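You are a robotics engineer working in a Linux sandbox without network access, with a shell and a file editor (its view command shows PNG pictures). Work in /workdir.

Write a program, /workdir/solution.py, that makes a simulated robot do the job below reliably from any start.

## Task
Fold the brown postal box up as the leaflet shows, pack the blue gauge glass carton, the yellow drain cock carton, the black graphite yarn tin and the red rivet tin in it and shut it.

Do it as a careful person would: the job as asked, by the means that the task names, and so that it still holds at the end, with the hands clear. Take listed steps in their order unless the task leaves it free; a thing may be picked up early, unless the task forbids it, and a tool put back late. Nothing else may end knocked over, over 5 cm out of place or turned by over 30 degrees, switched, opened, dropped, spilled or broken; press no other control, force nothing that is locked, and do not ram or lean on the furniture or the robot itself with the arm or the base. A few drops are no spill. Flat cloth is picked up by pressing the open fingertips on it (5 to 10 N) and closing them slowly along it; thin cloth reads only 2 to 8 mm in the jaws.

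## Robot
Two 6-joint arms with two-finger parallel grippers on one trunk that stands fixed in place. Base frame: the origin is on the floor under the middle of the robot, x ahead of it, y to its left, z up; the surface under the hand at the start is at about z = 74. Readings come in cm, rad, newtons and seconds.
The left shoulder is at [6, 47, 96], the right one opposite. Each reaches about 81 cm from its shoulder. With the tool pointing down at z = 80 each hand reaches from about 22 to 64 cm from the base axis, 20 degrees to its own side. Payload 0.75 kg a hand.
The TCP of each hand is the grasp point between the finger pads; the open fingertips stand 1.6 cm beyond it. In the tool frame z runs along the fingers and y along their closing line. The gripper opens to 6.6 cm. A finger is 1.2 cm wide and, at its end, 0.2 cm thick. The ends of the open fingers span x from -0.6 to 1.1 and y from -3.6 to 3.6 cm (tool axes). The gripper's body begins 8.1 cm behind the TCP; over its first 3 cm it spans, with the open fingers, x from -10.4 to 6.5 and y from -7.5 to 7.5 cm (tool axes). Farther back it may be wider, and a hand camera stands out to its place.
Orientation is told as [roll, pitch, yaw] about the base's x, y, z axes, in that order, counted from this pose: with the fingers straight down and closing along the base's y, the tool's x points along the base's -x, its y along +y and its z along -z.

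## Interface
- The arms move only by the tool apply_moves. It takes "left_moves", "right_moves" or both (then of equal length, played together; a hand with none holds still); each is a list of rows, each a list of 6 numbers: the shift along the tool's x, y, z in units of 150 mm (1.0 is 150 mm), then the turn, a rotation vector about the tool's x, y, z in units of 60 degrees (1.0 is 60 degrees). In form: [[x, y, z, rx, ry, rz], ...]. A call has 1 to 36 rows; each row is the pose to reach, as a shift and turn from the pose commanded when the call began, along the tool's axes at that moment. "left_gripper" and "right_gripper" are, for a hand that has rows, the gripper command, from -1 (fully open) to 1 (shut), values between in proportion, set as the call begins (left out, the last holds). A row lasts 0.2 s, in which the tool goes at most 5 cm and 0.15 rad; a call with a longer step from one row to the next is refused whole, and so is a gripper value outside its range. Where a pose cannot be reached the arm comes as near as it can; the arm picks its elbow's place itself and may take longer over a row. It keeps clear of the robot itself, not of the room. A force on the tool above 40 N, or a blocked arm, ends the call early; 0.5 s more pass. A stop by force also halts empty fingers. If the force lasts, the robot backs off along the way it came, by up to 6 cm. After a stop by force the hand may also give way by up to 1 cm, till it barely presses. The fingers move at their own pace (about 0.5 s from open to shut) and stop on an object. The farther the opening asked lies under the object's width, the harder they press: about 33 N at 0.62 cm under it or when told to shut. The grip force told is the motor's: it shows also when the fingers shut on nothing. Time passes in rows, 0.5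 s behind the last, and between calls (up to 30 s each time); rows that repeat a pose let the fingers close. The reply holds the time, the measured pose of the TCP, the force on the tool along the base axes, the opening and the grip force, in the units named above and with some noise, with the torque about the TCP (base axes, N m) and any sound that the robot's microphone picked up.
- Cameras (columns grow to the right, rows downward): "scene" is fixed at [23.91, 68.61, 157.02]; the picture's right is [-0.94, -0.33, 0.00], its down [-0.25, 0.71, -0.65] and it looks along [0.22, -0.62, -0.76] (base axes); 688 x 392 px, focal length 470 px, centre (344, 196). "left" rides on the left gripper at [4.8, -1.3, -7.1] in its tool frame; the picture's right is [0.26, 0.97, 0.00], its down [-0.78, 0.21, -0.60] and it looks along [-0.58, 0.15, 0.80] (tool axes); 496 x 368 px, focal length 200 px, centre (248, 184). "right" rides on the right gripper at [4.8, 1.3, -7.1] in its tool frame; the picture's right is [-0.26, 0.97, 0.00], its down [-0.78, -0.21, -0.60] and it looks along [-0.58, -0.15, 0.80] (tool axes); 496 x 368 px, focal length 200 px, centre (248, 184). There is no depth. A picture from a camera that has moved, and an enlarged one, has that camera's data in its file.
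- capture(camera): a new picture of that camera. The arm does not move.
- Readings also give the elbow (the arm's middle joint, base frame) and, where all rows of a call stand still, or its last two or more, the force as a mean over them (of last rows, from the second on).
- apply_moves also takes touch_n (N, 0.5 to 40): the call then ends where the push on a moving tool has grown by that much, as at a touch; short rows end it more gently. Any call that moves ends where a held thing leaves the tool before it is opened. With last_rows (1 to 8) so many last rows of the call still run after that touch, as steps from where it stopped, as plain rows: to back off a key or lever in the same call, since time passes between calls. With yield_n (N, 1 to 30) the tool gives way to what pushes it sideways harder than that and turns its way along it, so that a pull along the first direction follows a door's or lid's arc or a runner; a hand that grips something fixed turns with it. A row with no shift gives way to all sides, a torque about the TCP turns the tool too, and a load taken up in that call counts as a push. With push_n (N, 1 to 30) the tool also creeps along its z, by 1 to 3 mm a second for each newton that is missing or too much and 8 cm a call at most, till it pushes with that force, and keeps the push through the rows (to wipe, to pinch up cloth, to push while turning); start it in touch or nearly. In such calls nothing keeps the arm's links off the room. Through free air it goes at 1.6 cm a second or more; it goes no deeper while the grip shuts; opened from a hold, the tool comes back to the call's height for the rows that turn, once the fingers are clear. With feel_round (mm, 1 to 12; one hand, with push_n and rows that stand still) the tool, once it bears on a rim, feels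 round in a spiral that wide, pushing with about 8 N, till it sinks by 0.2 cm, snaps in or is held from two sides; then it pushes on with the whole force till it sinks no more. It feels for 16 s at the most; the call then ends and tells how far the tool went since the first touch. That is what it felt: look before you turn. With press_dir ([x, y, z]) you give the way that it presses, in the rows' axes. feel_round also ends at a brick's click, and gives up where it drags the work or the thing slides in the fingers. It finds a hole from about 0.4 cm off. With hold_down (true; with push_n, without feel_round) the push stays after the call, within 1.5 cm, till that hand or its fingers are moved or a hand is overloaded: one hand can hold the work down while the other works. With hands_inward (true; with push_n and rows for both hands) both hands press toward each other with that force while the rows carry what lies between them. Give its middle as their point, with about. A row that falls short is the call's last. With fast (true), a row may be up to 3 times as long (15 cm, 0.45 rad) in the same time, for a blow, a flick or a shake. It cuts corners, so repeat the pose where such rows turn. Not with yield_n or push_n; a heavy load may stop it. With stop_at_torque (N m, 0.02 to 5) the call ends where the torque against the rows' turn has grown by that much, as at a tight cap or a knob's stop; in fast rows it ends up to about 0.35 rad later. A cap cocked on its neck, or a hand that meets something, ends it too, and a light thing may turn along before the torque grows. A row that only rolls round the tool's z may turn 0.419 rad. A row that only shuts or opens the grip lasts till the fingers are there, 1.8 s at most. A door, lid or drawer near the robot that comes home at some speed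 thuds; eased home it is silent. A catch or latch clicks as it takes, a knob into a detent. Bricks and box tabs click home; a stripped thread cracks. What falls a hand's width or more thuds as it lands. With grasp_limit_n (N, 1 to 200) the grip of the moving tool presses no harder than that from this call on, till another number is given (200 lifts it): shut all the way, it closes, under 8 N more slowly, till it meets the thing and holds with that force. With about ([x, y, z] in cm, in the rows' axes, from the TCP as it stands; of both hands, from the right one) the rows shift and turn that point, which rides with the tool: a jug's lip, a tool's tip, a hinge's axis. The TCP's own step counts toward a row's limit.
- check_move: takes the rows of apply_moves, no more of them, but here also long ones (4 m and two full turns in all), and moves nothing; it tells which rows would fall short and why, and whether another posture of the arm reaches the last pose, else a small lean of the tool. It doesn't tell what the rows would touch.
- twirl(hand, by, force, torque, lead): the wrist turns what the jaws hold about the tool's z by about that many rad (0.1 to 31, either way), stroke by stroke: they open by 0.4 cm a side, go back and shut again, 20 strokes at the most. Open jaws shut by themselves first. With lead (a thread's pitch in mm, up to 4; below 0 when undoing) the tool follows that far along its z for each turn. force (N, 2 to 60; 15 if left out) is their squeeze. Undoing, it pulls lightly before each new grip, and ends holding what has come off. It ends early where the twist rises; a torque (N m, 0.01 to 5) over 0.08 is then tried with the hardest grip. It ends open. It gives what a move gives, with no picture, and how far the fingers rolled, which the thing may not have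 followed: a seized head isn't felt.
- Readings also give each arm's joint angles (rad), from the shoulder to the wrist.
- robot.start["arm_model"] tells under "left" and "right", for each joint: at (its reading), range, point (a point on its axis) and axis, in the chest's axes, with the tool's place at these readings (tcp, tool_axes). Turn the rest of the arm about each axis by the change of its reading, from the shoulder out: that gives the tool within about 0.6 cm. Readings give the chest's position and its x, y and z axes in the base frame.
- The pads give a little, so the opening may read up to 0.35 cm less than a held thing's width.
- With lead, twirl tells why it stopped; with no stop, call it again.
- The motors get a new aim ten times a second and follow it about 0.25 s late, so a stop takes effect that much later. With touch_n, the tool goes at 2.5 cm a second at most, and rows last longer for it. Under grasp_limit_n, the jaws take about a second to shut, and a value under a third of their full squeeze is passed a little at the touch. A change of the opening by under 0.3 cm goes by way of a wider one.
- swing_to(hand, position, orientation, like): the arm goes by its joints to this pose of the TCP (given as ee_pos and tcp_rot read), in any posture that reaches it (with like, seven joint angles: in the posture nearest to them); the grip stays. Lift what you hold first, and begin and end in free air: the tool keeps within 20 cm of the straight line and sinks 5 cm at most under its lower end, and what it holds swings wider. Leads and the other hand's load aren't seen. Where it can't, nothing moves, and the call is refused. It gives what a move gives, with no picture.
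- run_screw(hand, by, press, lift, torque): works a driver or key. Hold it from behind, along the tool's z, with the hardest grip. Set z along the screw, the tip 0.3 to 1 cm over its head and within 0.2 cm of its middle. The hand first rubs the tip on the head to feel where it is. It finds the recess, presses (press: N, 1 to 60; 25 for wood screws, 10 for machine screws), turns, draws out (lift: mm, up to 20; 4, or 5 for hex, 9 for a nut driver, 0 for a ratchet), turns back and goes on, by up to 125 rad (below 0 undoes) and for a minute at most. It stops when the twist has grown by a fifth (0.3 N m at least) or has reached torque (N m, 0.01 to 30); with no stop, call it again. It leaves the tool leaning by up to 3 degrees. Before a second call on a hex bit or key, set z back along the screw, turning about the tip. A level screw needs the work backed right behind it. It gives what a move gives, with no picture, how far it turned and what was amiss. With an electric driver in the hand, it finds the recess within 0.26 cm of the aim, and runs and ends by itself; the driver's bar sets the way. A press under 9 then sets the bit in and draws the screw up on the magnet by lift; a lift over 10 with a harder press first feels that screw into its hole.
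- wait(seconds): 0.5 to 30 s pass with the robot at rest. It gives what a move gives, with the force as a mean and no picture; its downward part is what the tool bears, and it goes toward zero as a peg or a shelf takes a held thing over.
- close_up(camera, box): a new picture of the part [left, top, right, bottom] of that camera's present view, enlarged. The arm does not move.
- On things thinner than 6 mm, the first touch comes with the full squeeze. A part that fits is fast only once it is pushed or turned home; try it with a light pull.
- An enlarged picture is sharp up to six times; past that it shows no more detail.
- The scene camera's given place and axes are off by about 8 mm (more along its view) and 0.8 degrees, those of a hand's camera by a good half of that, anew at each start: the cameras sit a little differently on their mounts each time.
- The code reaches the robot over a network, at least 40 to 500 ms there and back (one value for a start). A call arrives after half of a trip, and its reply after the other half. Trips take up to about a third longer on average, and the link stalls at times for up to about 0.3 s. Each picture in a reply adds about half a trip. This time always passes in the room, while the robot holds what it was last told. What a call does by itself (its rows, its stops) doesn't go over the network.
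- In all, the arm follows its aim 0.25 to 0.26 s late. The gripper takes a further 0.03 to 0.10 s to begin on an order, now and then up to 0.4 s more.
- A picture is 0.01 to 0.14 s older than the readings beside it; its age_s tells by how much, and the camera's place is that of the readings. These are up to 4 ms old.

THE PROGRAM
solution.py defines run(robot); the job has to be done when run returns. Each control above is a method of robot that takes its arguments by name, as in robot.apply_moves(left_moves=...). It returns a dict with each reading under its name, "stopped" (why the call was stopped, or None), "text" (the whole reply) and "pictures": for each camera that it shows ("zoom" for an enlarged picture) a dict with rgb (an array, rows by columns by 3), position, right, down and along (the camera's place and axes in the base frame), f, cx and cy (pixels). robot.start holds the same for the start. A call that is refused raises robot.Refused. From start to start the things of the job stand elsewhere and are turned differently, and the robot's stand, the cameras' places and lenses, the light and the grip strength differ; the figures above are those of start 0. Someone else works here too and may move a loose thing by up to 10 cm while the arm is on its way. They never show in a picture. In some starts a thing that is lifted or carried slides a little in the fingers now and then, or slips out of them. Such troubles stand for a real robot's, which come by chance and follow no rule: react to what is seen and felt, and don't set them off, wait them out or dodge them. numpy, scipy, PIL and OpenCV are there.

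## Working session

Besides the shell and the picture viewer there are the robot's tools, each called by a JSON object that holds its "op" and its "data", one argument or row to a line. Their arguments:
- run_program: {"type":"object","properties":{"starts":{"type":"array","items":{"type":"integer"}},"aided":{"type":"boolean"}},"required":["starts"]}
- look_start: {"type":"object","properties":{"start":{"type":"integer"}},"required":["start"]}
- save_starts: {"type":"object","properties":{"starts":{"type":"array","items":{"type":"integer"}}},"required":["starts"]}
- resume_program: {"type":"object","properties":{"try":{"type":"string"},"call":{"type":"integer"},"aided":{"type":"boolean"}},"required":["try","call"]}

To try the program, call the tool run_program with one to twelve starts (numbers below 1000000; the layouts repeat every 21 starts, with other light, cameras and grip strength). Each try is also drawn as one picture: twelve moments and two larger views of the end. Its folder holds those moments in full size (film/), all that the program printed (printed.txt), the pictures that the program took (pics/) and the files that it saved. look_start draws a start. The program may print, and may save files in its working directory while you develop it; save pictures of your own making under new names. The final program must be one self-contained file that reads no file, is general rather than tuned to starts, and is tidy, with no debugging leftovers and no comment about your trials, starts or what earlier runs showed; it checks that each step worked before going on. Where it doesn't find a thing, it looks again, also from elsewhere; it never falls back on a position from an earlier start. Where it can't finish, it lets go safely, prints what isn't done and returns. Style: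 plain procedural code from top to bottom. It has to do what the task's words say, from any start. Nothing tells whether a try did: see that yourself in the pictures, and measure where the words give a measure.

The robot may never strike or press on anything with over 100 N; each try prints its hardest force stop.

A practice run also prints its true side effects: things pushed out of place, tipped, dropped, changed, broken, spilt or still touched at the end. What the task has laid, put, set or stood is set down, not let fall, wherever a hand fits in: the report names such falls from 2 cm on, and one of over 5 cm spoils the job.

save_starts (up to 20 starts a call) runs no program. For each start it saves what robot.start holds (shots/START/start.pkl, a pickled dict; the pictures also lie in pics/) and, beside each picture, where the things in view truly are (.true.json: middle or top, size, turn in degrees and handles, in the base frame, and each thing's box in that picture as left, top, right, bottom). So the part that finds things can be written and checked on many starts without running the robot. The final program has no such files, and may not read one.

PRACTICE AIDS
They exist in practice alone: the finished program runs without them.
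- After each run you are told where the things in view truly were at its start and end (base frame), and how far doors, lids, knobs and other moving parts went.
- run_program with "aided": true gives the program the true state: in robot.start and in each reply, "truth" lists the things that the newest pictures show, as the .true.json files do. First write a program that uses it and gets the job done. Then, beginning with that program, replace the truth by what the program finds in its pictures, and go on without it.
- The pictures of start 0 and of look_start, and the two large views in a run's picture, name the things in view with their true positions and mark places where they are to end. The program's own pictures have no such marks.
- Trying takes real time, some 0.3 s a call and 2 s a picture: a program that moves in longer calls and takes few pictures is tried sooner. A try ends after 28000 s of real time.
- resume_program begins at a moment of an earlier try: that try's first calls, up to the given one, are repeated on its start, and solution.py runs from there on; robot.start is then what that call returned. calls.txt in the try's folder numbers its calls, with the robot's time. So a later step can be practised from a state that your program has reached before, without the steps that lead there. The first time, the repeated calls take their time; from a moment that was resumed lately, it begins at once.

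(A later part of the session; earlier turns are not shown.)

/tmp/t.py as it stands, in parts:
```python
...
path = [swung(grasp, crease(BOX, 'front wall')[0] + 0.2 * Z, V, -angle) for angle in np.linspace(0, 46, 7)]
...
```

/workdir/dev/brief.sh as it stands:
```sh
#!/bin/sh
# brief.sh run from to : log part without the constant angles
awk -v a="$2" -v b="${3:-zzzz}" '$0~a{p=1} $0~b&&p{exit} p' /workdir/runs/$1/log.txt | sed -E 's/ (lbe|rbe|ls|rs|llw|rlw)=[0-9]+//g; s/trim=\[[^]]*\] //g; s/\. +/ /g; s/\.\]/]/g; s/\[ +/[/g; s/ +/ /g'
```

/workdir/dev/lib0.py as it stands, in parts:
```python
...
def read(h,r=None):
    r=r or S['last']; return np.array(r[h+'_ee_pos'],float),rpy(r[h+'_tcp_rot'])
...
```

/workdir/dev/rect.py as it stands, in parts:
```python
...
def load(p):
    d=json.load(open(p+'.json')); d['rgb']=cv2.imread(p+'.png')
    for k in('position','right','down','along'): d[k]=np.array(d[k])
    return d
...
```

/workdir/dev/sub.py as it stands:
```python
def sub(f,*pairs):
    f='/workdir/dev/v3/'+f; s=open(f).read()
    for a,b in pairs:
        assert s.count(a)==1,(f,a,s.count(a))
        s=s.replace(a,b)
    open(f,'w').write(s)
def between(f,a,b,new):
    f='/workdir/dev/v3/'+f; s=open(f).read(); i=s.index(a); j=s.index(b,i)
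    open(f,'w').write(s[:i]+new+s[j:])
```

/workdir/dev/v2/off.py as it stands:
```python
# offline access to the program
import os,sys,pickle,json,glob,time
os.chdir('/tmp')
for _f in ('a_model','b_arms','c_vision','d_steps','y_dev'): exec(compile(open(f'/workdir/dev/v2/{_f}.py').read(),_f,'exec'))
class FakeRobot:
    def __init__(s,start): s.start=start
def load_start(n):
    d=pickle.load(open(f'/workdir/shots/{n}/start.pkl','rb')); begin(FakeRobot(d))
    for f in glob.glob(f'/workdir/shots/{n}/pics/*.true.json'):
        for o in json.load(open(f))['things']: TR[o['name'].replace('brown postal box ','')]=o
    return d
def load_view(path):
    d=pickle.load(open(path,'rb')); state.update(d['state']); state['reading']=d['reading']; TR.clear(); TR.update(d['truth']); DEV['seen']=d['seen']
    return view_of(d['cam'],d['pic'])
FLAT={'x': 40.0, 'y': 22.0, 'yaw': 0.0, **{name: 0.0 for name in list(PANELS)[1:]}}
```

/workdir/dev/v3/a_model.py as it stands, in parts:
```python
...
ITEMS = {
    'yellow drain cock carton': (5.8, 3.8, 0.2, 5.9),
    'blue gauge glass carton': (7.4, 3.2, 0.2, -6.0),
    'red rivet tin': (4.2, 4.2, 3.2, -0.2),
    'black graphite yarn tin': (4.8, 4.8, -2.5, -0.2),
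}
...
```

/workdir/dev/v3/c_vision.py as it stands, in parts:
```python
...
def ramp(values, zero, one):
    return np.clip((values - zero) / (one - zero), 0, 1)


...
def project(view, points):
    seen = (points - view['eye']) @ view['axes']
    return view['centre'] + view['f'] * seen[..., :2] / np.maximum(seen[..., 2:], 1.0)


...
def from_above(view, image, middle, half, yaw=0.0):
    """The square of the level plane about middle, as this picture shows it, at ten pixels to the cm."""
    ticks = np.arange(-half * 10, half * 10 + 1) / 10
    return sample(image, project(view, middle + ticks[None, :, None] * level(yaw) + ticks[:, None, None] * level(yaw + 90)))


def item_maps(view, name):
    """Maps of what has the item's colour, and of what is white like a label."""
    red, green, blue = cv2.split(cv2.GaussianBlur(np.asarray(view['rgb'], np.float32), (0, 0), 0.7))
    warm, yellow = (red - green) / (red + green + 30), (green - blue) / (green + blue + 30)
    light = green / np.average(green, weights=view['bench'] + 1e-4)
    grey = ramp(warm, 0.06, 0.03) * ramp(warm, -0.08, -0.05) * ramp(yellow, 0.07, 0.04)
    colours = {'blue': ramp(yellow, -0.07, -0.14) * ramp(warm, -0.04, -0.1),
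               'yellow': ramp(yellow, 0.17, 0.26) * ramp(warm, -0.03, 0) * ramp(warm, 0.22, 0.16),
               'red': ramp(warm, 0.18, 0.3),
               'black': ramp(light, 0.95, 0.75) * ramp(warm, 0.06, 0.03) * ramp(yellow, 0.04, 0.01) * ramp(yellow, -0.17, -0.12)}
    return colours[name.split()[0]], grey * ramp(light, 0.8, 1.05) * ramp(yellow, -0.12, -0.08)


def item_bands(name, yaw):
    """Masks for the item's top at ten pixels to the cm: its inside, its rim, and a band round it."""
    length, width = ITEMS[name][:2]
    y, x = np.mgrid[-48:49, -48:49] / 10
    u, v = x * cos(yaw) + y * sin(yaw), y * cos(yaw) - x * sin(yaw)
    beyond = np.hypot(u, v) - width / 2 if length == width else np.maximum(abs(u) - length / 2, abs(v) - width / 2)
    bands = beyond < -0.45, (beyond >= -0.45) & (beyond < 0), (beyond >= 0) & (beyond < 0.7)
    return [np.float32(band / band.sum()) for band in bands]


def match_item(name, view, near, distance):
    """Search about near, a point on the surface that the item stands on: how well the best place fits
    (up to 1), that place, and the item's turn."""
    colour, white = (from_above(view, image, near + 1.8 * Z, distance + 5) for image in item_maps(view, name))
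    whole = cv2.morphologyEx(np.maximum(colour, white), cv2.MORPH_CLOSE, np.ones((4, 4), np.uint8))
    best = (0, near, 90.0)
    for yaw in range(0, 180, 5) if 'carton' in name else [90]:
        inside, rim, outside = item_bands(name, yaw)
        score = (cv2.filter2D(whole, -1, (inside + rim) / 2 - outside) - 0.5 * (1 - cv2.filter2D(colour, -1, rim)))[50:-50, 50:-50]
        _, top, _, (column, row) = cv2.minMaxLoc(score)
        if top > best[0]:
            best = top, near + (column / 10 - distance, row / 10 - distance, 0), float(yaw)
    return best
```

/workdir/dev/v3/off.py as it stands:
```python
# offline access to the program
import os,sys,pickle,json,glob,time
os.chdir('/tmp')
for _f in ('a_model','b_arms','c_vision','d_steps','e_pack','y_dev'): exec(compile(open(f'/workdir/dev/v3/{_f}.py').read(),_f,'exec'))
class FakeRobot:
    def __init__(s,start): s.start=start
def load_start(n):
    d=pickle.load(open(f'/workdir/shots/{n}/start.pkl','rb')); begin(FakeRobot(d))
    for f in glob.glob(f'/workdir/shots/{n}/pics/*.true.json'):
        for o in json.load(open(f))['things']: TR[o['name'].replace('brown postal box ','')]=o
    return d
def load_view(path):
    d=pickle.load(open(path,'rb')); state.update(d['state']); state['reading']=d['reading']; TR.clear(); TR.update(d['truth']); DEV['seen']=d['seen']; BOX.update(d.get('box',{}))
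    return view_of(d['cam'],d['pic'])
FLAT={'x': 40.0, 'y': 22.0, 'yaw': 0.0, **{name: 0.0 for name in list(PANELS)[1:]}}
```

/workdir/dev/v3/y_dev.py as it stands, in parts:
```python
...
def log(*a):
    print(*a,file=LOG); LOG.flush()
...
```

```bash
cd /workdir; ls runs | tail -8; head -60 runs/093_start4/log.txt | cut -c1-190; cat dev/sum.sh; grep -h -A1 "touch \|poke" runs/09[0-3]*/log.txt | grep -v "^--" | cut -c1-150 | head -80
```

```text
091_start4
092_start23
093_start21
093_start22
093_start27
093_start33
093_start4
093_start9
calibrated 34.9 18.2 -34.8  [156, 114, 112, 113, 102, 109, 121, 109, 125, 152, 151, 132, 92, 135, 116, 156]
--- lift the left side t=57.0
  prising 0 25
[hold] #52 t=67.7 box=[35.9, 19.0, 74.1] -36  | r off=[-0.1  0.5  0.2] F=[-1. -2. 18.] w=0.02
   seen#18 35.5 19.0 -35.7 246/1 err=-0.5,-0.1,0.1 ls=0/0
  touch 0.34
  touch 0.42
  touch 0.38
[poke v=13.46 z=0.75] #63 t=84.1 box=[36.0, 19.1, 74.1] -36  | l off=[-0.4 -0.9  0.3] F=[10.  1. -9.] w=6.59
[lifted] #64 t=88.5 box=[36.0, 19.1, 74.1] -36  | l off=[-0.1  0.  -0.1] F=[10.  1. -8.] w=6.59
   seen#20 35.5 19.0 -35.7 249/1 err=-0.5,-0.1,0.1 ls=0/-0
  touch 0.35
  touch 0.45
  touch 0.40
[poke v=13.44 z=0.80] #76 t=108.3 box=[36.0, 19.1, 74.1] -36  | l off=[-0.3 -1.   0.3] F=[10.  1. -9.] w=6.58
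[lifted] #77 t=112.7 box=[36.0, 19.1, 74.1] -36  | l off=[-0.1  0.1 -0.1] F=[10.  0. -8.] w=6.58
   seen#22 35.5 19.1 -35.7 249/2 err=-0.5,-0.1,0.1 ls=0/-0
  touch 0.37
  touch 0.47
  touch 0.49
[poke v=13.55 z=0.75] #89 t=132.5 box=[36.0, 19.2, 74.1] -36  | l off=[-0.3 -0.9  0.2] F=[10.  1. -9.] w=6.61
[lifted] #90 t=136.9 box=[36.0, 19.2, 74.1] -36  | l off=[-0.  -0.   0.1] F=[10.  0. -9.] w=6.61
   seen#24 35.6 19.1 -35.7 250/2 err=-0.4,-0.1,0.1 ls=0/-0
FAILED the left side has not come up
  !! short right [-0.7  -1.33 -2.84] 0deg goal [27.61  7.15 89.96] #97
   seen#26 35.0 18.2 -35.0 264/3 err=-0.5,-0.1,-0.1 ls=0/0
--- lift the left side t=152.8
  prising 0 25
[hold] #108 t=161.8 box=[36.0, 19.0, 74.1] -36  | r off=[-0.1  0.5  0.2] F=[-1. -2. 18.] w=0.02
   seen#28 35.6 18.9 -35.8 248/2 err=-0.4,-0.1,-0.0 ls=0/0
  touch 0.37
  touch 0.47
  touch 0.51
[poke v=13.54 z=0.83] #119 t=178.4 box=[36.0, 19.0, 74.1] -36  | l off=[-0.3 -0.9  0.2] F=[10.  1. -9.] w=6.56
[lifted] #120 t=182.8 box=[36.0, 19.0, 74.1] -36  | l off=[-0. -0. -0.] F=[10.  0. -8.] w=6.56
   seen#30 35.6 18.9 -35.8 249/1 err=-0.4,-0.1,-0.0 ls=0/0
  touch 0.37
  touch 0.39
  touch 0.41
[poke v=13.35 z=0.79] #132 t=201.9 box=[36.1, 19.0, 74.1] -36  | l off=[-0.5 -1.   0.3] F=[10.  1. -9.] w=6.59
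[lifted] #133 t=206.3 box=[36.1, 19.1, 74.1] -36  | l off=[-0.1  0.1 -0. ] F=[ 9.  0. -6.] w=6.59
   seen#32 35.6 19.0 -35.9 250/2 err=-0.5,-0.1,-0.0 ls=0/0
  touch 0.37
  touch 0.41
  touch 0.38
[poke v=13.49 z=0.74] #145 t=225.3 box=[36.1, 19.1, 74.1] -36  | l off=[-0.3 -1.   0.3] F=[10.  1. -9.] w=6.58
[lifted] #146 t=229.8 box=[36.1, 19.1, 74.1] -36  | l off=[-0.1  0.1 -0. ] F=[10. -1. -8.] w=6.58
   seen#34 35.6 19.0 -35.9 249/1 err=-0.5,-0.1,-0.1 ls=0/-0
FAILED the left side has not come up
  !! short right [-0.66 -1.31 -2.74] 0deg goal [27.76  7.17 89.95] #153
   seen#36 35.0 18.1 -34.8 261/1 err=-0.5,-0.1,0.1 ls=0/0
--- lift the left side t=245.7
  prising 0 25
[hold] #164 t=254.8 box=[36.1, 18.9, 74.1] -35  | r off=[-0.1  0.6  0.3] F=[-1. -2. 18.] w=0.02
   seen#38 35.6 18.9 -35.6 250/1 err=-0.5,-0.0,-0.4 ls=0/0
  touch 0.38
  touch 0.40
  touch 0.38
[poke v=13.52 z=0.82] #175 t=270.8 box=[36.1, 19.0, 74.1] -35  | l off=[-0.3 -0.9  0.3] F=[10.  1. -9.] w=6.61
[lifted] #176 t=275.2 box=[36.1, 19.0, 74.1] -35  | l off=[-0.1 -0.  -0.1] F=[ 9.  0. -9.] w=6.61
#!/bin/sh
# one-glance summary of the last N runs
cd /workdir; for d in $(ls -d runs/* | tail -${1:-1}); do echo "== $d $(grep -c '^---' $d/log.txt) steps; poke $(grep -c '^\[poke' $d/log.txt) reopen $(grep -c '^\[reopened' $d/log.txt) seated $(grep -c '^\[seated' $d/log.txt) $(tail -1 $d/log.txt)"
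awk '/^---/{k=$0; sub(/ t=.*/,"",k); if(k==last) print "  again:",$0; last=k} /FAILED|STOP|no posture|!! IK/{print "  " last ": " substr($0,1,130)}' $d/log.txt | head -${2:-8}; done
[poke v=15.04 z=0.25] #61 t=94.1 box=[34.9, 17.9, 74.1] 34  | l off=[-0.2  0.6 -0.1] F=[-11.   8.   3.] w=6.59
[lifted] #62 t=97.9 box=[36.0, 17.1, 74.1] 34 ls=9 | l off=[ 0.  -0.4 -0. ] F=[-3.  1. -8.] w=6.6
[poke v=13.34 z=0.42] #72 t=119.0 box=[36.0, 17.2, 74.3] 34 tilt=1 ls=13 | l off=[ 0.7 -0.8  0.1] F=[-6.  3.  0.] w=6.59
[lifted] #73 t=122.7 box=[36.1, 17.1, 75.8] 34 tilt=9 ls=54 rs=9 bw=3 | l off=[-0.1  0.5 -0.5] F=[ -5.   7. -14.] w=6.59
[poke v=15.02 z=0.21] #61 t=84.8 box=[44.1, 26.4, 74.2] 15  | l off=[ 0.3  0.7 -0.1] F=[-1.  9. -7.] w=6.59
[lifted] #62 t=88.7 box=[44.7, 26.3, 74.9] 13 tilt=4 ls=58 rs=4 | l off=[0.7 0.2 0.2] F=[ 7.  8. -7.] w=6.59
[poke v=14.75 z=0.47] #61 t=93.1 box=[42.6, 28.2, 74.2] 27  | l off=[-0.2  0.3 -0.1] F=[-6.  9. -3.] w=6.58
[lifted] #62 t=96.8 box=[43.9, 26.7, 76.1] 25 tilt=11 ls=8 rs=11 bw=2 | l off=[ 0.5  0.8 -0.2] F=[-2. 15. -8.] w=6.59
[poke v=14.75 z=0.48] #72 t=116.6 box=[43.8, 26.9, 74.2] 25  | l off=[-0.   0.3 -0.1] F=[-4.  9. -4.] w=6.58
[lifted] #73 t=120.4 box=[45.0, 25.5, 76.2] 23 tilt=12 ls=8 rs=12 fw=2 bw=3 | l off=[0.7 0.9 0.1] F=[-2. 17. -7.] w=6.63
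[poke v=14.78 z=0.47] #83 t=140.2 box=[45.0, 25.7, 74.2] 22  | l off=[-0.   0.4 -0.1] F=[-7.  7. -0.] w=6.55
[lifted] #84 t=143.9 box=[45.8, 25.1, 75.1] 20 tilt=5 ls=48 rs=6 | l off=[0.9 0.6 0.1] F=[-0.  7. -5.] w=6.61
[poke v=15.02 z=0.29] #61 t=94.1 box=[34.9, 17.9, 74.1] 34  | l off=[-0.1  0.6 -0. ] F=[-11.   8.   7.] w=6.61
[lifted] #62 t=97.9 box=[35.8, 17.5, 74.1] 34 ls=8 | l off=[ 0.1 -0.4 -0.1] F=[-3.  1. -8.] w=6.61
[poke v=13.34 z=0.46] #72 t=119.1 box=[35.8, 17.5, 74.3] 34 tilt=1 ls=13 | l off=[ 0.7 -0.8  0.1] F=[-5.  2.  0.] w=6.61
[lifted] #73 t=122.9 box=[35.9, 17.4, 75.8] 34 tilt=9 ls=48 rs=9 lfe=-13 bw=3 | l off=[-0.2  0.7 -0.7] F=[ -6.   9. -11.] w=6.61
[poke v=14.99 z=0.24] #61 t=99.9 box=[43.9, 26.2, 74.2] 15  | l off=[ 0.3  0.7 -0. ] F=[-0.  9. -6.] w=6.58
[lifted] #62 t=103.9 box=[44.6, 26.1, 74.2] 13 ls=15 | l off=[ 0.  -0.8  0.1] F=[  7.   2. -10.] w=6.58
[poke v=13.28 z=0.37] #72 t=125.1 box=[44.6, 26.1, 74.2] 13 ls=15 | l off=[ 0.6 -1.   0.1] F=[  6.   3. -10.] w=6.61
[lifted] #73 t=129.0 box=[44.7, 25.8, 76.7] 13 tilt=15 ls=19 rs=14 | l off=[0.  0.3 0.1] F=[  6.   6. -11.] w=6.61
[poke v=13.78 z=0.72] #61 t=81.1 box=[35.9, 19.1, 74.1] -35  | l off=[-0.2 -0.6  0.2] F=[12.  0. -8.] w=6.61
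[lifted] #62 t=84.7 box=[35.9, 19.1, 74.1] -35  | l off=[-0.2 -0.2 -0.1] F=[12.  1. -8.] w=6.61
[poke v=14.77 z=0.68] #72 t=101.1 box=[35.9, 19.1, 74.1] -35  | l off=[0.3 0.2 0.2] F=[15.  2. -8.] w=6.57
[lifted] #73 t=104.7 box=[35.9, 19.1, 74.2] -35  | l off=[-0.7 -0.9 -0.1] F=[12. -1. -8.] w=6.57
[poke v=13.77 z=0.71] #83 t=121.2 box=[35.9, 19.1, 74.1] -35  | l off=[-0.1 -0.8  0.3] F=[14.  2. -8.] w=6.59
[lifted] #84 t=124.8 box=[35.9, 19.1, 74.2] -35  | l off=[-0.3 -0.1 -0.1] F=[13. -0. -8.] w=6.59
[poke v=13.56 z=0.71] #115 t=165.4 box=[36.0, 19.1, 74.1] -35  | l off=[-0.4 -0.8  0.2] F=[13.  0. -8.] w=6.61
[lifted] #116 t=169.0 box=[36.0, 19.1, 74.1] -35  | l off=[-0.1 -0.  -0. ] F=[13.  0. -8.] w=6.61
[poke v=13.73 z=0.71] #126 t=185.5 box=[36.0, 19.1, 74.2] -35  | l off=[-0.3 -0.7  0.2] F=[13.  0. -8.] w=6.61
[lifted] #127 t=189.2 box=[36.0, 19.1, 74.2] -35  | l off=[-0.2 -0.2 -0. ] F=[12. -1. -8.] w=6.61
[poke v=13.48 z=0.76] #137 t=205.4 box=[36.0, 19.2, 74.1] -35  | l off=[-0.5 -0.9  0.2] F=[13.  0. -8.] w=6.59
[lifted] #138 t=209.0 box=[36.0, 19.2, 74.1] -35  | l off=[-0.1 -0.  -0.1] F=[12. -1. -8.] w=6.59
  touch 0.28
[poke v=14.88 z=0.36] #61 t=82.5 box=[36.1, 18.4, 74.1] 0  | l off=[ 0.6  0.5 -0. ] F=[ 4.  7. -7.] w=6.6
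[lifted] #62 t=87.0 box=[36.7, 18.3, 74.1] -2 ls=14 | l off=[-0.  -0.7  0.2] F=[ 8.  1. -9.] w=6.6
  touch 0.28
[pinched] #73 t=108.2 box=[36.4, 18.2, 76.7] -1 tilt=14 ls=15 rs=12 bw=3 | l off=[-0.5 -1.3  0.2] F=[  1. -12. -11.] w=0.19
  touch 0.30
  touch 0.28
[poke v=15.10 z=0.34] #62 t=103.8 box=[38.7, 25.4, 74.2] 26  | l off=[-0.2  0.6 -0. ] F=[-5. 11. -5.] w=6.58
[lifted] #63 t=108.5 box=[39.0, 25.4, 74.2] 25 ls=36 | l off=[ 0.1 -0.5  0.1] F=[ 0.  1. -9.] w=6.58
  touch 0.24
[pinched] #74 t=133.8 box=[38.8, 25.6, 76.5] 25 tilt=13 ls=16 rs=13 bw=3 | l off=[ 0.1 -0.4  0.1] F=[  1. -13.   1.] w=0.18
  touch 0.30
  touch 0.31
  touch 0.32
[poke v=14.92 z=0.41] #63 t=87.3 box=[42.5, 17.3, 74.1] 34  | l off=[-0.1  0.5 -0. ] F=[-8.  9.  5.] w=6.64
[lifted] #64 t=91.7 box=[42.9, 17.2, 74.1] 34 ls=11 | l off=[ 0.1 -0.5  0.1] F=[-1.  2. -8.] w=6.64
  touch 0.27
[pinched] #75 t=114.8 box=[42.6, 17.9, 76.7] 32 tilt=15 ls=13 rs=14 bw=4 | l off=[ 0.4 -0.7  0.2] F=[  1. -10.   1.] w=0.18
  touch 0.26
[poke v=14.96 z=0.34] #61 t=87.2 box=[41.0, 24.5, 74.2] 24  | l off=[-0.1  0.5 -0. ] F=[-9.  9. -2.] w=6.61
[lifted] #62 t=91.7 box=[42.1, 24.4, 74.2] 21 ls=12 | l off=[ 0.4 -0.5  0.1] F=[ 6.  1. -9.] w=6.61
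  touch 0.29
  touch 0.31
  touch 0.31
[pinched] #75 t=117.3 box=[41.5, 24.7, 76.7] 22 tilt=14 ls=14 rs=12 bw=3 | l off=[-0.3 -1.1  0.1] F=[  1. -14.  -9.] w=0.23
  touch 0.34
  touch 0.42
  touch 0.38
[poke v=13.46 z=0.75] #63 t=84.1 box=[36.0, 19.1, 74.1] -36  | l off=[-0.4 -0.9  0.3] F=[10.  1. -9.] w=6.59
[lifted] #64 t=88.5 box=[36.0, 19.1, 74.1] -36  | l off=[-0.1  0.  -0.1] F=[10.  1. -8.] w=6.59
  touch 0.35
  touch 0.45
  touch 0.40
[poke v=13.44 z=0.80] #76 t=108.3 box=[36.0, 19.1, 74.1] -36  | l off=[-0.3 -1.   0.3] F=[10.  1. -9.] w=6.58
[lifted] #77 t=112.7 box=[36.0, 19.1, 74.1] -36  | l off=[-0.1  0.1 -0.1] F=[10.  0. -8.] w=6.58
  touch 0.37
  touch 0.47
  touch 0.49
[poke v=13.55 z=0.75] #89 t=132.5 box=[36.0, 19.2, 74.1] -36  | l off=[-0.3 -0.9  0.2] F=[10.  1. -9.] w=6.61
[lifted] #90 t=136.9 box=[36.0, 19.2, 74.1] -36  | l off=[-0.  -0.   0.1] F=[10.  0. -9.] w=6.61
  touch 0.37
  touch 0.47
  touch 0.51
[poke v=13.54 z=0.83] #119 t=178.4 box=[36.0, 19.0, 74.1] -36  | l off=[-0.3 -0.9  0.2] F=[10.  1. -9.] w=6.56
[lifted] #120 t=182.8 box=[36.0, 19.0, 74.1] -36  | l off=[-0. -0. -0.] F=[10.  0. -8.] w=6.56
  touch 0.37
  touch 0.39
  touch 0.41
```

```bash
cd /workdir; sh dev/brief.sh 093_start22 "^--- press the front" | cut -c1-150 | head -70
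```

```text
--- press the front wall home t=649.7
[pressed] #300 t=659.4 box=[38.7, 14.9, 74.4] 89 tilt=2 lfe=90 rfe=90 fw=89 wt=91 iw=88 bw=32 | l off=[0 -0.1 -0.3] F=[3 -3 19] w=0.0
 !! short left [-0.52 0.88 -2.25] 0deg goal [38.44 8.68 92.97] #301
 seen#56 38.2 15.6 89.3 157/1 err=-0.3,0.3,1.2 fw=86/89 bw=34/32
 item#57 yellow scene 0.00 [38 -2 75] 90 err=[9.5 5.7 0 ] -17
 item#58 yellow right 0.42 [28.7 -7.9 75 ] 105 err=[0.2 -0.2 0 ] -2
 item#59 blue scene 0.38 [39.7 -4.7 75 ] 110 err=[-0.1 -0.1 0 ] 3
 item#60 red scene 0.00 [38 -2 75] 90 err=[6.8 14.5 0.1] -17
 item#61 red right 0.59 [31.4 -16.4 75 ] 90 err=[0.2 0.1 0.1] -17
 item#62 black scene 0.69 [42.6 -13.4 75 ] 90 err=[0.1 0 0.1] -17
--- yellow drain cock carton t=687.1
 seen#64 38.2 15.6 89.3 152/2 err=-0.3,0.3,1.2 bw=36/32
 item#65 yellow left 0.75 [28.4 -7.6 75 ] 105 err=[-0.1 0.1 0 ] -2
 item#66 yellow left 0.72 [28.5 -7.7 75 ] 105 err=[0 0 0] -2
[picked yellow drain cock carton] #331 t=706.7 box=[38.5, 15.3, 74.1] 88 lfe=90 rfe=90 fw=89 wt=92 iw=87 bw=32 | l off=[-0 0.1 -0.2] F=[-1 3 5] w=3.78
[put yellow drain cock carton] #334 t=714.2 box=[38.5, 15.3, 74.1] 88 lfe=90 rfe=90 fw=89 wt=92 iw=87 bw=32 | l off=[0.1 0.1 0.2] F=[-2 2 4] w=3.76
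 item#67 yellow left 0.56 [32.2 16.1 74.3] 85 err=[-0.1 0.1 0 ] -6
--- blue gauge glass carton t=718.8
 seen#69 37.7 15.7 89.9 162/4 err=-0.2,0.3,1.0 bw=34/32
 item#70 blue left 0.71 [39.7 -4.5 75 ] 110 err=[-0.1 0.1 0 ] 3
 item#71 blue left 0.62 [32.6 -8.6 75 ] 110 err=[-0.3 0.6 0 ] -2
 item#72 blue left 0.69 [32.9 -9.1 75 ] 110 err=[0 0.1 0 ] -2
[picked blue gauge glass carton] #351 t=742.6 box=[37.9, 15.4, 74.1] 89 lfe=90 rfe=90 fw=89 wt=92 iw=87 | l off=[0.1 -0.2 0.1] F=[-5 10 4] w=3.14
[put blue gauge glass carton] #354 t=750.5 box=[37.9, 15.4, 74.1] 89 lfe=90 rfe=90 fw=89 wt=92 iw=87 bw=32 | l off=[0 -0.1 0.3] F=[2 -1 4] w=3.14
 item#73 blue left 0.69 [44.1 16.1 74.3] 90 err=[-0.2 0.1 0 ] -1
--- red rivet tin t=755.0
 item#74 red right 0.83 [31.4 -16.4 75 ] 90 err=[0.2 0.1 0.1] -17
 item#75 red right 0.85 [31.5 -16.3 75 ] 90 err=[0.3 0.2 0.1] -17
[picked red rivet tin] #366 t=772.4 box=[38.4, 15.4, 74.1] 88 lfe=90 rfe=90 fw=89 wt=92 iw=88 tf=63 | r off=[-0 -0.1 -0.3] F=[-1 -2 4] w=3.92
[put red rivet tin] #369 t=779.0 box=[38.4, 15.4, 74.1] 88 lfe=90 rfe=90 fw=89 wt=92 iw=88 tf=63 | r off=[0.2 0.3 0.1] F=[2 2 3] w=3.92
 item#76 red right 0.23 [28.9 -7.7 75 ] 90 err=[0.1 0 0.1] -79
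 item#77 red scene 0.00 [38 -2 75] 90 err=[9.2 5.7 0.1] -79
 item#78 red right 0.42 [28.9 -7.7 75 ] 90 err=[0.1 0 0.1] -79
 seen#80 38.3 15.7 89.3 157/6 err=-0.1,0.3,1.1 bw=34/32
 item#81 red left 0.81 [28.7 -7.6 75 ] 90 err=[-0.1 0.1 0.1] -79
 item#82 red left 0.83 [28.8 -7.6 75 ] 90 err=[-0 0.1 0.1] -79
[picked red rivet tin] #390 t=813.0 box=[38.4, 15.4, 74.1] 88 lfe=90 rfe=90 fw=89 wt=92 iw=88 bw=32 | l off=[-0.2 0.1 -0.2] F=[-1 1 4] w=3.94
[put red rivet tin] #393 t=820.8 box=[38.4, 15.4, 74.1] 88 lfe=90 rfe=90 fw=89 wt=92 iw=88 bw=32 | l off=[-0 0.1 0 ] F=[-1 1 4] w=3.94
 item#83 red left 0.77 [38.6 18.9 74.3] 90 err=[-0.2 0.2 0.1] -55
--- black graphite yarn tin t=825.4
 item#84 black right 0.51 [42.6 -13.2 75 ] 90 err=[0.1 0.2 0.1] -17
 item#85 black right 0.69 [42.7 -13.2 75 ] 90 err=[0.2 0.2 0.1] -17
[picked black graphite yarn tin] #405 t=843.0 box=[38.4, 15.4, 74.1] 88 lfe=90 rfe=90 fw=89 wt=92 iw=88 tf=63 | r off=[-0.1 -0.1 -0.2] F=[-3 -3 4] w=4
[put black graphite yarn tin] #408 t=849.8 box=[38.4, 15.4, 74.1] 88 lfe=90 rfe=90 fw=89 wt=92 iw=88 tf=63 | r off=[-0.1 0.1 0.3] F=[1 2 4] w=4.54
 item#86 black right 0.14 [28.8 -7.7 75 ] 90 err=[0.3 0.1 0.1] -88
 item#87 black scene 0.29 [29.9 -10.7 75 ] 90 err=[1.4 -2.9 0.1] -88
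 seen#89 38.2 15.7 89.2 161/3 err=-0.2,0.3,1.0 bw=34/32
 item#90 black left 0.24 [28.4 -7.6 75 ] 90 err=[-0.1 0.2 0.1] -88
 item#91 black scene 0.30 [29.7 -11 75 ] 90 err=[1.2 -3.2 0.1] -88
 seen#93 38.2 15.7 89.2 161/3 err=-0.2,0.3,1.1 bw=34/32
 item#94 black left 0.21 [28.4 -7.6 75 ] 90 err=[-0.1 0.2 0.1] -88
 item#95 black scene 0.33 [29.6 -11.1 75 ] 90 err=[1.1 -3.3 0.1] -88
 seen#97 38.2 15.7 89.2 161/3 err=-0.2,0.3,1.0 bw=34/32
 item#98 black left 0.20 [28.4 -7.6 75 ] 90 err=[-0.1 0.2 0.1] -88
 item#99 black scene 0.32 [29.6 -11.2 75 ] 90 err=[1.1 -3.4 0.1] -88
 seen#101 38.2 15.7 89.2 165/3 err=-0.2,0.3,1.0 bw=34/32
 item#102 black left 0.16 [28.4 -7.6 75 ] 90 err=[-0.1 0.2 0.1] -88
 item#103 black scene 0.31 [29.5 -11.3 75 ] 90 err=[1 -3.5 0.1] -88
 seen#105 38.2 15.7 89.1 162/2 err=-0.2,0.3,1.0 bw=34/32
 item#106 black left 0.15 [28.4 -7.6 75 ] 90 err=[-0.1 0.2 0.1] -88
 item#107 black scene 0.32 [29.5 -11.3 75 ] 90 err=[1 -3.5 0.1] -88
 seen#109 38.2 15.7 89.2 163/4 err=-0.2,0.3,1.1 bw=34/32
 item#110 black left 0.18 [28.4 -7.6 75 ] 90 err=[-0.1 0.2 0.1] -88
 item#111 black scene 0.30 [29.5 -11.2 75 ] 90 err=[1 -3.4 0.1] -88
 seen#113 38.2 15.7 89.2 162/4 err=-0.2,0.3,1.1 bw=34/32
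 item#114 black left 0.20 [28.4 -7.6 75 ] 90 err=[-0.1 0.2 0.1] -88
end 944.0 real=845
```

```bash
cd /workdir; cat > /tmp/raw.py <<'E'
exec(open('/workdir/dev/v3/off.py').read())
ims=[]
for spec in sys.argv[1:]:
    run,n=spec.split(':'); d=pickle.load(open(f'/workdir/runs/{run}/v{int(n):02d}.pkl','rb')); im=d['pic']['rgb'][...,::-1]
    ims.append(cv2.resize(im,None,fx=368/im.shape[0],fy=368/im.shape[0]))
cv2.imwrite('/tmp/m.png',np.hstack(ims))
E
python3 /tmp/raw.py 093_start22:87 093_start22:90 093_start22:57
```

```text
(no output)
```

View /tmp/m.png

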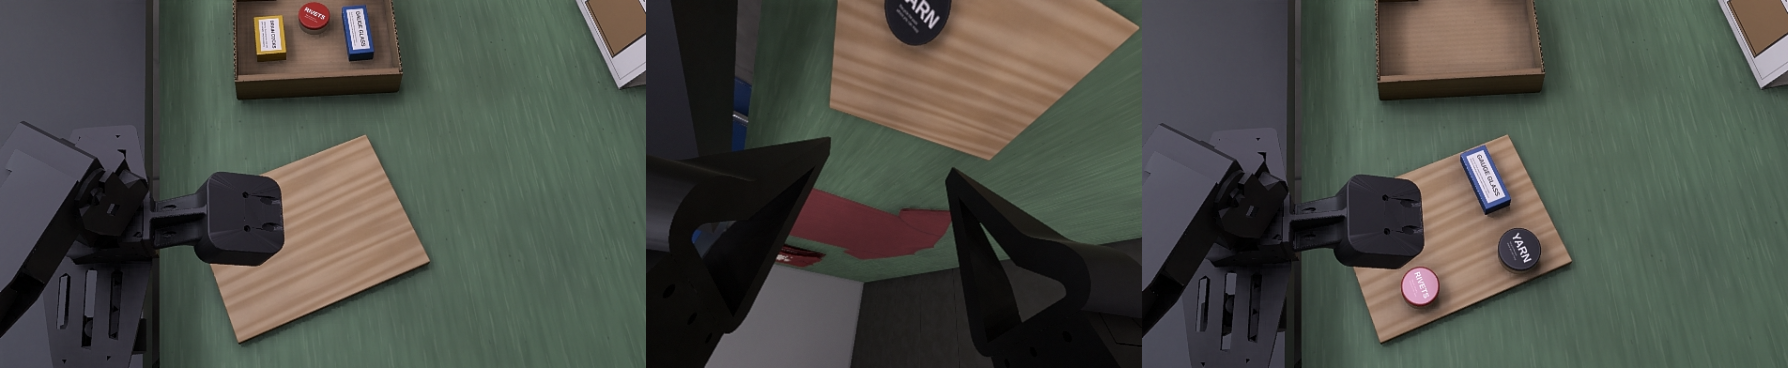

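```bash
cd /workdir; cat > dev/v3/evi.py <<'E'
exec(open('/workdir/dev/v3/off.py').read())
import re
from multiprocessing import Pool
if len(sys.argv)>1 and sys.argv[1]!='-': exec(open(sys.argv[1]).read())
jobs=[]
for d in sorted(glob.glob('/workdir/runs/*')):
    if not os.path.exists(d+'/log.txt'): continue
    for n in sorted(set(re.findall(r'item#(\d+) .*err=',open(d+'/log.txt').read()))):
        if os.path.exists(f'{d}/v{int(n):02d}.pkl'): jobs.append((d,int(n)))
def one(j):
    d,n=j; v=load_view(f'{d}/v{n:02d}.pkl'); out=[]
    for name in ITEMS:
        if name not in TR: continue
        c=np.array(TR[name]['centre'])-Z
        if name not in DEV['seen']:
            s,p,y=match_item(name,v,np.array([38.,-2,75]),22); out.append((d[-14:],n,name.split()[0],v['camera'],'absent',s,np.linalg.norm((p-c)[:2]))); continue
        px=project(v,c+2*Z+np.array([[2.5,0,0],[-2.5,0,0],[0,2.5,0],[0,-2.5,0]])); inside=np.all((px>0)&(px<2*v['centre']))
        s,p,y=match_item(name,v,c,15); out.append((d[-14:],n,name.split()[0],v['camera'],'in' if inside else 'edge',s,np.linalg.norm((p-c)[:2])))
    return out
with Pool(8) as P: R=sum(P.map(one,jobs),[])
pickle.dump(R,open('/tmp/evi.pkl','wb'))
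for k in ('yellow','blue','red','black'):
    t=np.array([r[5] for r in R if r[2]==k and r[4]=='in' and r[6]<1.0]); f=sorted([(round(r[5],2),r[0].split('/')[-1],r[1],r[3],round(r[6],1)) for r in R if r[2]==k and r[6]>=1.5],reverse=True)
    e=np.array([r[6] for r in R if r[2]==k and r[4]=='in' and r[5]>.3])
    print(k,len(t),'true pct',np.percentile(t,[2,5,10,25,50]).round(2),'n in',sum(r[2]==k and r[4]=='in' for r in R),'found>.3',len(e),'err',np.percentile(e,[50,90,100]).round(2)); print('   false',f[:5])
E
nproc; time python3 dev/v3/evi.py
```

```text
2
yellow 72 true pct [0.   0.   0.   0.41 0.58] n in 86 found>.3 71 err [0.41 1.24 1.8 ]
   false [(0.45, '093_start33', 76, 'right', np.float64(1.6)), (0.44, '093_start33', 84, 'right', np.float64(1.6)), (0.43, '093_start21', 67, 'right', np.float64(1.6)), (0.32, '093_start27', 70, 'right', np.float64(1.8)), (0.27, '091_start11', 91, 'left', np.float64(2.1))]
blue 129 true pct [0.   0.   0.   0.07 0.56] n in 148 found>.3 104 err [0.45 1.23 2.31]
   false [(0.45, '093_start9', 70, 'left', np.float64(2.1)), (0.42, '093_start9', 65, 'left', np.float64(1.8)), (0.41, '093_start27', 68, 'left', np.float64(2.0)), (0.39, '093_start21', 65, 'left', np.float64(2.3)), (0.35, '091_start11', 67, 'left', np.float64(2.0))]
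red 103 true pct [0.   0.   0.   0.31 0.7 ] n in 107 found>.3 81 err [0.4  0.85 1.14]
   false [(0.08, '093_start33', 67, 'right', np.float64(8.0)), (0.06, '093_start27', 93, 'left', np.float64(7.6)), (0.01, '091_start10', 85, 'left', np.float64(7.0)), (0.0, '093_start27', 63, 'right', np.float64(9.5)), (0, '085_start3', 68, 'left', np.float64(12.3))]
black 133 true pct [0.31 0.34 0.37 0.46 0.63] n in 154 found>.3 147 err [ 0.41  1.01 16.84]
   false [(0.54, '093_start9', 77, 'left', np.float64(1.5)), (0.54, '093_start9', 68, 'left', np.float64(1.5)), (0.36, '091_start10', 82, 'right', np.float64(11.7)), (0.34, '093_start22', 78, 'right', np.float64(16.0)), (0.33, '093_start33', 65, 'left', np.float64(14.7))]
real	1m23.771s
user	2m40.389s
sys	0m5.250s
```

```bash
cd /workdir; cat > /tmp/low.py <<'E'
exec(open('/workdir/dev/v3/off.py').read())
R=pickle.load(open('/tmp/evi.pkl','rb'))
L=[r for r in R if r[4]=='in' and (r[5]<0.36 or r[6]>3)]
tiles=[]
for r in L:
    d=glob.glob('/workdir/runs/*'+r[0].split('/')[-1])[-1]
    v=load_view(f'{d}/v{r[1]:02d}.pkl'); name=[k for k in ITEMS if k.startswith(r[2])][0]; c=np.array(TR[name]['centre'])+[0,0,0.9]
    rgb=np.uint8(np.dstack([from_above(v,np.float32(v['rgb'][...,k]),c,5) for k in (2,1,0)])).copy()
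    if rgb[25:75,25:75].std()<9 and r[5]<0.05: continue
    cv2.putText(rgb,f'{r[2][:3]} {r[3][0]} {r[5]:.2f}',(1,10),0,0.35,(0,255,255)); tiles.append(rgb)
print(len(L),len(tiles))
tiles+= [tiles[0]*0]*(-len(tiles)%14)
cv2.imwrite('/tmp/m.png',np.vstack([np.hstack(tiles[i:i+14]) for i in range(0,len(tiles),14)]))
E
python3 /tmp/low.py
```

```text
120 94
```

View /tmp/m.png

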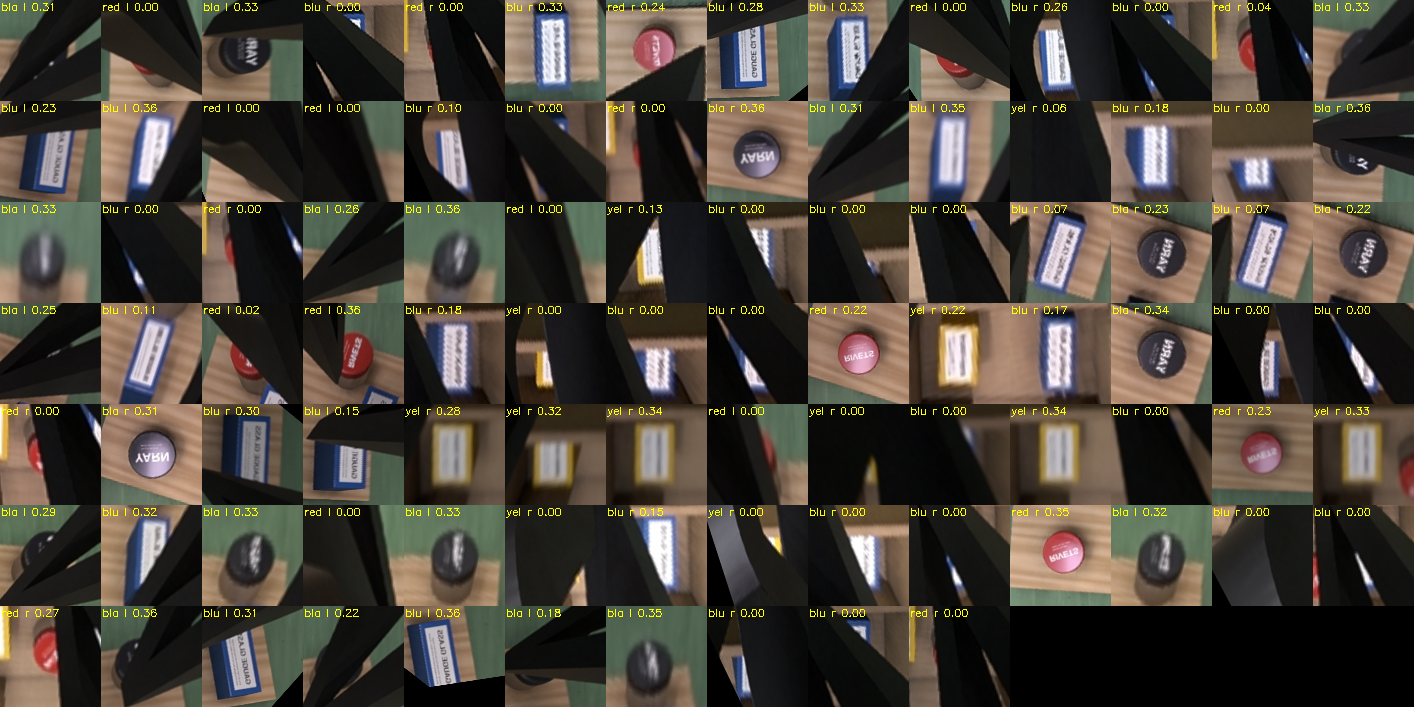

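```bash
cd /workdir; cat > /tmp/wb.py <<'E'
exec(open('/workdir/dev/v3/off.py').read())
R=pickle.load(open('/tmp/evi.pkl','rb'))
L=[r for r in R if r[4]=='in' and r[6]<0.6 and r[5]>0.05]
S={}
for r in L:
    d=glob.glob('/workdir/runs/*'+r[0].split('/')[-1])[-1]
    v=load_view(f'{d}/v{r[1]:02d}.pkl'); name=[k for k in ITEMS if k.startswith(r[2])][0]; c=np.array(TR[name]['centre'])+[0,0,0.9]
    rgb=np.dstack([from_above(v,np.float32(v['rgb'][...,k]),c,4.8) for k in (0,1,2)])
    b=np.average(v['rgb'].reshape(-1,3),axis=0,weights=v['bench'].ravel()+1e-4)
    i,rim,o=item_bands(name,TR[name]['yaw'])
    ins=rgb[i>0]; lab=np.median(ins[ins.sum(1)>np.percentile(ins.sum(1),85)],axis=0)
    far=cv2.dilate(o,np.ones((15,15)))>0; far&=(i+rim+o)==0
    S.setdefault(r[2],[]).append((b,lab,np.median(rgb[rim>0],axis=0),np.median(rgb[o>0],axis=0)))
def ch(c): return np.c_[(c[:,0]-c[:,1])/(c[:,0]+c[:,1]+30),(c[:,1]-c[:,2])/(c[:,1]+c[:,2]+30),c[:,1]/100]
for k,a in S.items():
    a=np.array(a); ref=np.array([75,100,78.]); print(k,len(a),'bench',np.percentile(a[:,0],[0,50,100],axis=0).round().tolist(),ch(a[:,0]).std(0))
    for j,n in ((1,'label'),(2,'rim'),(3,'out')):
        print('  ',n,'raw',np.percentile(ch(a[:,j]),[1,50,99],axis=0).T.round(2).tolist(),'\n       wb ',np.percentile(ch(a[:,j]*ref/a[:,0]),[1,50,99],axis=0).T.round(2).tolist())
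E
python3 /tmp/wb.py
```

```text
blue 82 bench [[53.0, 67.0, 56.0], [79.0, 96.0, 82.0], [101.0, 123.0, 102.0]] [0.01 0.01 0.11]
   label raw [[-0.0, 0.01, 0.03], [-0.04, -0.02, -0.0], [1.32, 2.1, 2.55]] 
       wb  [[-0.04, -0.02, -0.02], [-0.0, 0.02, 0.06], [1.83, 2.15, 2.43]]
   rim raw [[-0.19, -0.07, 0.09], [-0.25, -0.19, 0.04], [0.44, 0.72, 1.34]] 
       wb  [[-0.22, -0.1, 0.06], [-0.21, -0.17, 0.08], [0.52, 0.76, 1.18]]
   out raw [[-0.08, 0.06, 0.11], [-0.15, 0.02, 0.08], [0.33, 0.78, 1.22]] 
       wb  [[-0.11, 0.03, 0.07], [-0.13, 0.06, 0.12], [0.39, 0.87, 1.14]]
black 108 bench [[55.0, 69.0, 56.0], [79.0, 96.0, 81.0], [111.0, 136.0, 110.0]] [0.01 0.01 0.11]
   label raw [[-0.01, 0.01, 0.03], [-0.05, -0.02, -0.0], [0.26, 1.66, 2.16]] 
       wb  [[-0.04, -0.03, -0.01], [-0.02, 0.01, 0.04], [0.31, 1.72, 2.31]]
   rim raw [[-0.03, 0.02, 0.07], [-0.07, -0.02, 0.04], [0.19, 0.41, 1.07]] 
       wb  [[-0.05, -0.01, 0.04], [-0.03, 0.0, 0.07], [0.24, 0.43, 0.94]]
   out raw [[-0.08, 0.06, 0.11], [-0.01, 0.07, 0.11], [0.25, 0.92, 1.31]] 
       wb  [[-0.11, 0.03, 0.07], [0.02, 0.11, 0.13], [0.27, 0.99, 1.23]]
yellow 47 bench [[53.0, 67.0, 56.0], [79.0, 96.0, 82.0], [101.0, 125.0, 105.0]] [0.01 0.01 0.12]
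   label raw [[-0.0, 0.01, 0.03], [-0.03, -0.02, 0.0], [1.42, 2.2, 2.55]] 
       wb  [[-0.05, -0.02, -0.02], [0.01, 0.02, 0.04], [1.88, 2.29, 2.56]]
   rim raw [[0.07, 0.1, 0.12], [0.19, 0.32, 0.47], [0.97, 1.48, 1.94]] 
       wb  [[0.04, 0.06, 0.07], [0.23, 0.35, 0.51], [1.28, 1.56, 1.76]]
   out raw [[0.07, 0.09, 0.12], [0.08, 0.12, 0.2], [0.5, 0.81, 1.23]] 
       wb  [[0.03, 0.06, 0.08], [0.12, 0.15, 0.22], [0.5, 0.92, 1.38]]
red 68 bench [[58.0, 74.0, 60.0], [76.0, 94.0, 81.0], [119.0, 145.0, 118.0]] [0.01 0.01 0.14]
   label raw [[0.06, 0.11, 0.22], [-0.05, -0.02, 0.01], [1.04, 1.44, 2.11]] 
       wb  [[0.02, 0.08, 0.18], [-0.03, 0.02, 0.05], [1.16, 1.53, 1.88]]
   rim raw [[0.19, 0.41, 0.48], [-0.03, 0.04, 0.08], [0.3, 0.46, 1.26]] 
       wb  [[0.15, 0.38, 0.47], [-0.0, 0.08, 0.1], [0.37, 0.48, 1.01]]
   out raw [[-0.04, 0.11, 0.19], [0.04, 0.08, 0.11], [0.53, 0.92, 1.45]] 
       wb  [[-0.07, 0.07, 0.17], [0.07, 0.11, 0.14], [0.52, 1.0, 1.17]]
```

```bash
cd /workdir; cat > /tmp/p.py <<'E'
exec(open('/workdir/dev/sub.py').read())
between('/workdir/dev/v3/c_vision.py','def item_maps','def item_bands','''def item_maps(view, name):
    """Maps of what has the item's colour, also where glare pales it, and of what is white like its print."""
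    red, green, blue = cv2.split(cv2.GaussianBlur(np.asarray(view['rgb'], np.float32), (0, 0), 0.7))
    warm, yellow = (red - green) / (red + green + 30), (green - blue) / (green + blue + 30)
    light = green / np.average(green, weights=view['bench'] + 1e-4)
    plain = ramp(yellow, 0.045, 0.015)
    colours = {'blue': ramp(yellow, -0.07, -0.13) * ramp(warm, 0.02, -0.04),
               'yellow': ramp(yellow, 0.17, 0.26) * ramp(warm, -0.03, 0) * ramp(warm, 0.22, 0.16),
               'red': np.maximum(ramp(warm, 0.18, 0.3), plain * ramp(warm, 0.09, 0.15)),
               'black': plain * ramp(yellow, -0.14, -0.1) * ramp(abs(warm - 0.005), 0.08, 0.05) * ramp(light, 1.9, 1.5)}
    return colours[name.split()[0]], plain * ramp(light, 0.7, 0.95)


''')
sub('/workdir/dev/v3/c_vision.py',("""        score = (cv2.filter2D(whole, -1, (inside + rim) / 2 - outside) - 0.5 * (1 - cv2.filter2D(colour, -1, rim)))[50:-50, 50:-50]
        _, top, _, (column, row) = cv2.minMaxLoc(score)""","""        score = cv2.filter2D(whole, -1, (inside + rim) / 2 - outside) - 0.5 * (1 - cv2.filter2D(colour, -1, rim))
        score -= 0.3 * ramp(cv2.filter2D(white, -1, inside), 0.06, 0)
        _, top, _, (column, row) = cv2.minMaxLoc(score[50:-50, 50:-50])"""))
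E
cat dev/sub.py; python3 /tmp/p.py; sed -n '/^def item_maps/,$p' dev/v3/c_vision.py | head -20; python3 dev/v3/evi.py | sed 's/np.float64//g'; python3 /tmp/low.py
```

```text
def sub(f,*pairs):
    f='/workdir/dev/v3/'+f; s=open(f).read()
    for a,b in pairs:
        assert s.count(a)==1,(f,a,s.count(a))
        s=s.replace(a,b)
    open(f,'w').write(s)
def between(f,a,b,new):
    f='/workdir/dev/v3/'+f; s=open(f).read(); i=s.index(a); j=s.index(b,i)
    open(f,'w').write(s[:i]+new+s[j:])
def item_maps(view, name):
    """Maps of what has the item's colour, and of what is white like a label."""
    red, green, blue = cv2.split(cv2.GaussianBlur(np.asarray(view['rgb'], np.float32), (0, 0), 0.7))
    warm, yellow = (red - green) / (red + green + 30), (green - blue) / (green + blue + 30)
    light = green / np.average(green, weights=view['bench'] + 1e-4)
    grey = ramp(warm, 0.06, 0.03) * ramp(warm, -0.08, -0.05) * ramp(yellow, 0.07, 0.04)
    colours = {'blue': ramp(yellow, -0.07, -0.14) * ramp(warm, -0.04, -0.1),
               'yellow': ramp(yellow, 0.17, 0.26) * ramp(warm, -0.03, 0) * ramp(warm, 0.22, 0.16),
               'red': ramp(warm, 0.18, 0.3),
               'black': ramp(light, 0.95, 0.75) * ramp(warm, 0.06, 0.03) * ramp(yellow, 0.04, 0.01) * ramp(yellow, -0.17, -0.12)}
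    return colours[name.split()[0]], grey * ramp(light, 0.8, 1.05) * ramp(yellow, -0.12, -0.08)


def item_bands(name, yaw):
    """Masks for the item's top at ten pixels to the cm: its inside, its rim, and a band round it."""
    length, width = ITEMS[name][:2]
    y, x = np.mgrid[-48:49, -48:49] / 10
    u, v = x * cos(yaw) + y * sin(yaw), y * cos(yaw) - x * sin(yaw)
    beyond = np.hypot(u, v) - width / 2 if length == width else np.maximum(abs(u) - length / 2, abs(v) - width / 2)
    bands = beyond < -0.45, (beyond >= -0.45) & (beyond < 0), (beyond >= 0) & (beyond < 0.7)
yellow 72 true pct [0.   0.   0.   0.41 0.58] n in 86 found>.3 71 err [0.41 1.24 1.8 ]
   false [(0.45, '093_start33', 76, 'right', (1.6)), (0.44, '093_start33', 84, 'right', (1.6)), (0.43, '093_start21', 67, 'right', (1.6)), (0.32, '093_start27', 70, 'right', (1.8)), (0.27, '091_start11', 91, 'left', (2.1))]
blue 129 true pct [0.   0.   0.   0.07 0.56] n in 148 found>.3 104 err [0.45 1.23 2.31]
   false [(0.45, '093_start9', 70, 'left', (2.1)), (0.42, '093_start9', 65, 'left', (1.8)), (0.41, '093_start27', 68, 'left', (2.0)), (0.39, '093_start21', 65, 'left', (2.3)), (0.35, '091_start11', 67, 'left', (2.0))]
red 103 true pct [0.   0.   0.   0.31 0.7 ] n in 107 found>.3 81 err [0.4  0.85 1.14]
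   false [(0.08, '093_start33', 67, 'right', (8.0)), (0.06, '093_start27', 93, 'left', (7.6)), (0.01, '091_start10', 85, 'left', (7.0)), (0.0, '093_start27', 63, 'right', (9.5)), (0, '085_start3', 68, 'left', (12.3))]
black 133 true pct [0.31 0.34 0.37 0.46 0.63] n in 154 found>.3 147 err [ 0.41  1.01 16.84]
   false [(0.54, '093_start9', 77, 'left', (1.5)), (0.54, '093_start9', 68, 'left', (1.5)), (0.36, '091_start10', 82, 'right', (11.7)), (0.34, '093_start22', 78, 'right', (16.0)), (0.33, '093_start33', 65, 'left', (14.7))]
120 94Traceback (most recent call last):
  File "/tmp/p.py", line 2, in <module>
    between('/workdir/dev/v3/c_vision.py','def item_maps','def item_bands','''def item_maps(view, name):
    ~~~~~~~^^^^^^^^^^^^^^^^^^^^^^^^^^^^^^^^^^^^^^^^^^^^^^^^^^^^^^^^^^^^^^^^^^^^^^^^^^^^^^^^^^^^^^^^^^^^^
        """Maps of what has the item's colour, also where glare pales it, and of what is white like its print."""
        ^^^^^^^^^^^^^^^^^^^^^^^^^^^^^^^^^^^^^^^^^^^^^^^^^^^^^^^^^^^^^^^^^^^^^^^^^^^^^^^^^^^^^^^^^^^^^^^^^^^^^^^^^
    ...<10 lines>...
    
    
    ''')
    ^^^^
  File "<string>", line 8, in between
FileNotFoundError: [Errno 2] No such file or directory: '/workdir/dev/v3//workdir/dev/v3/c_vision.py'
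```

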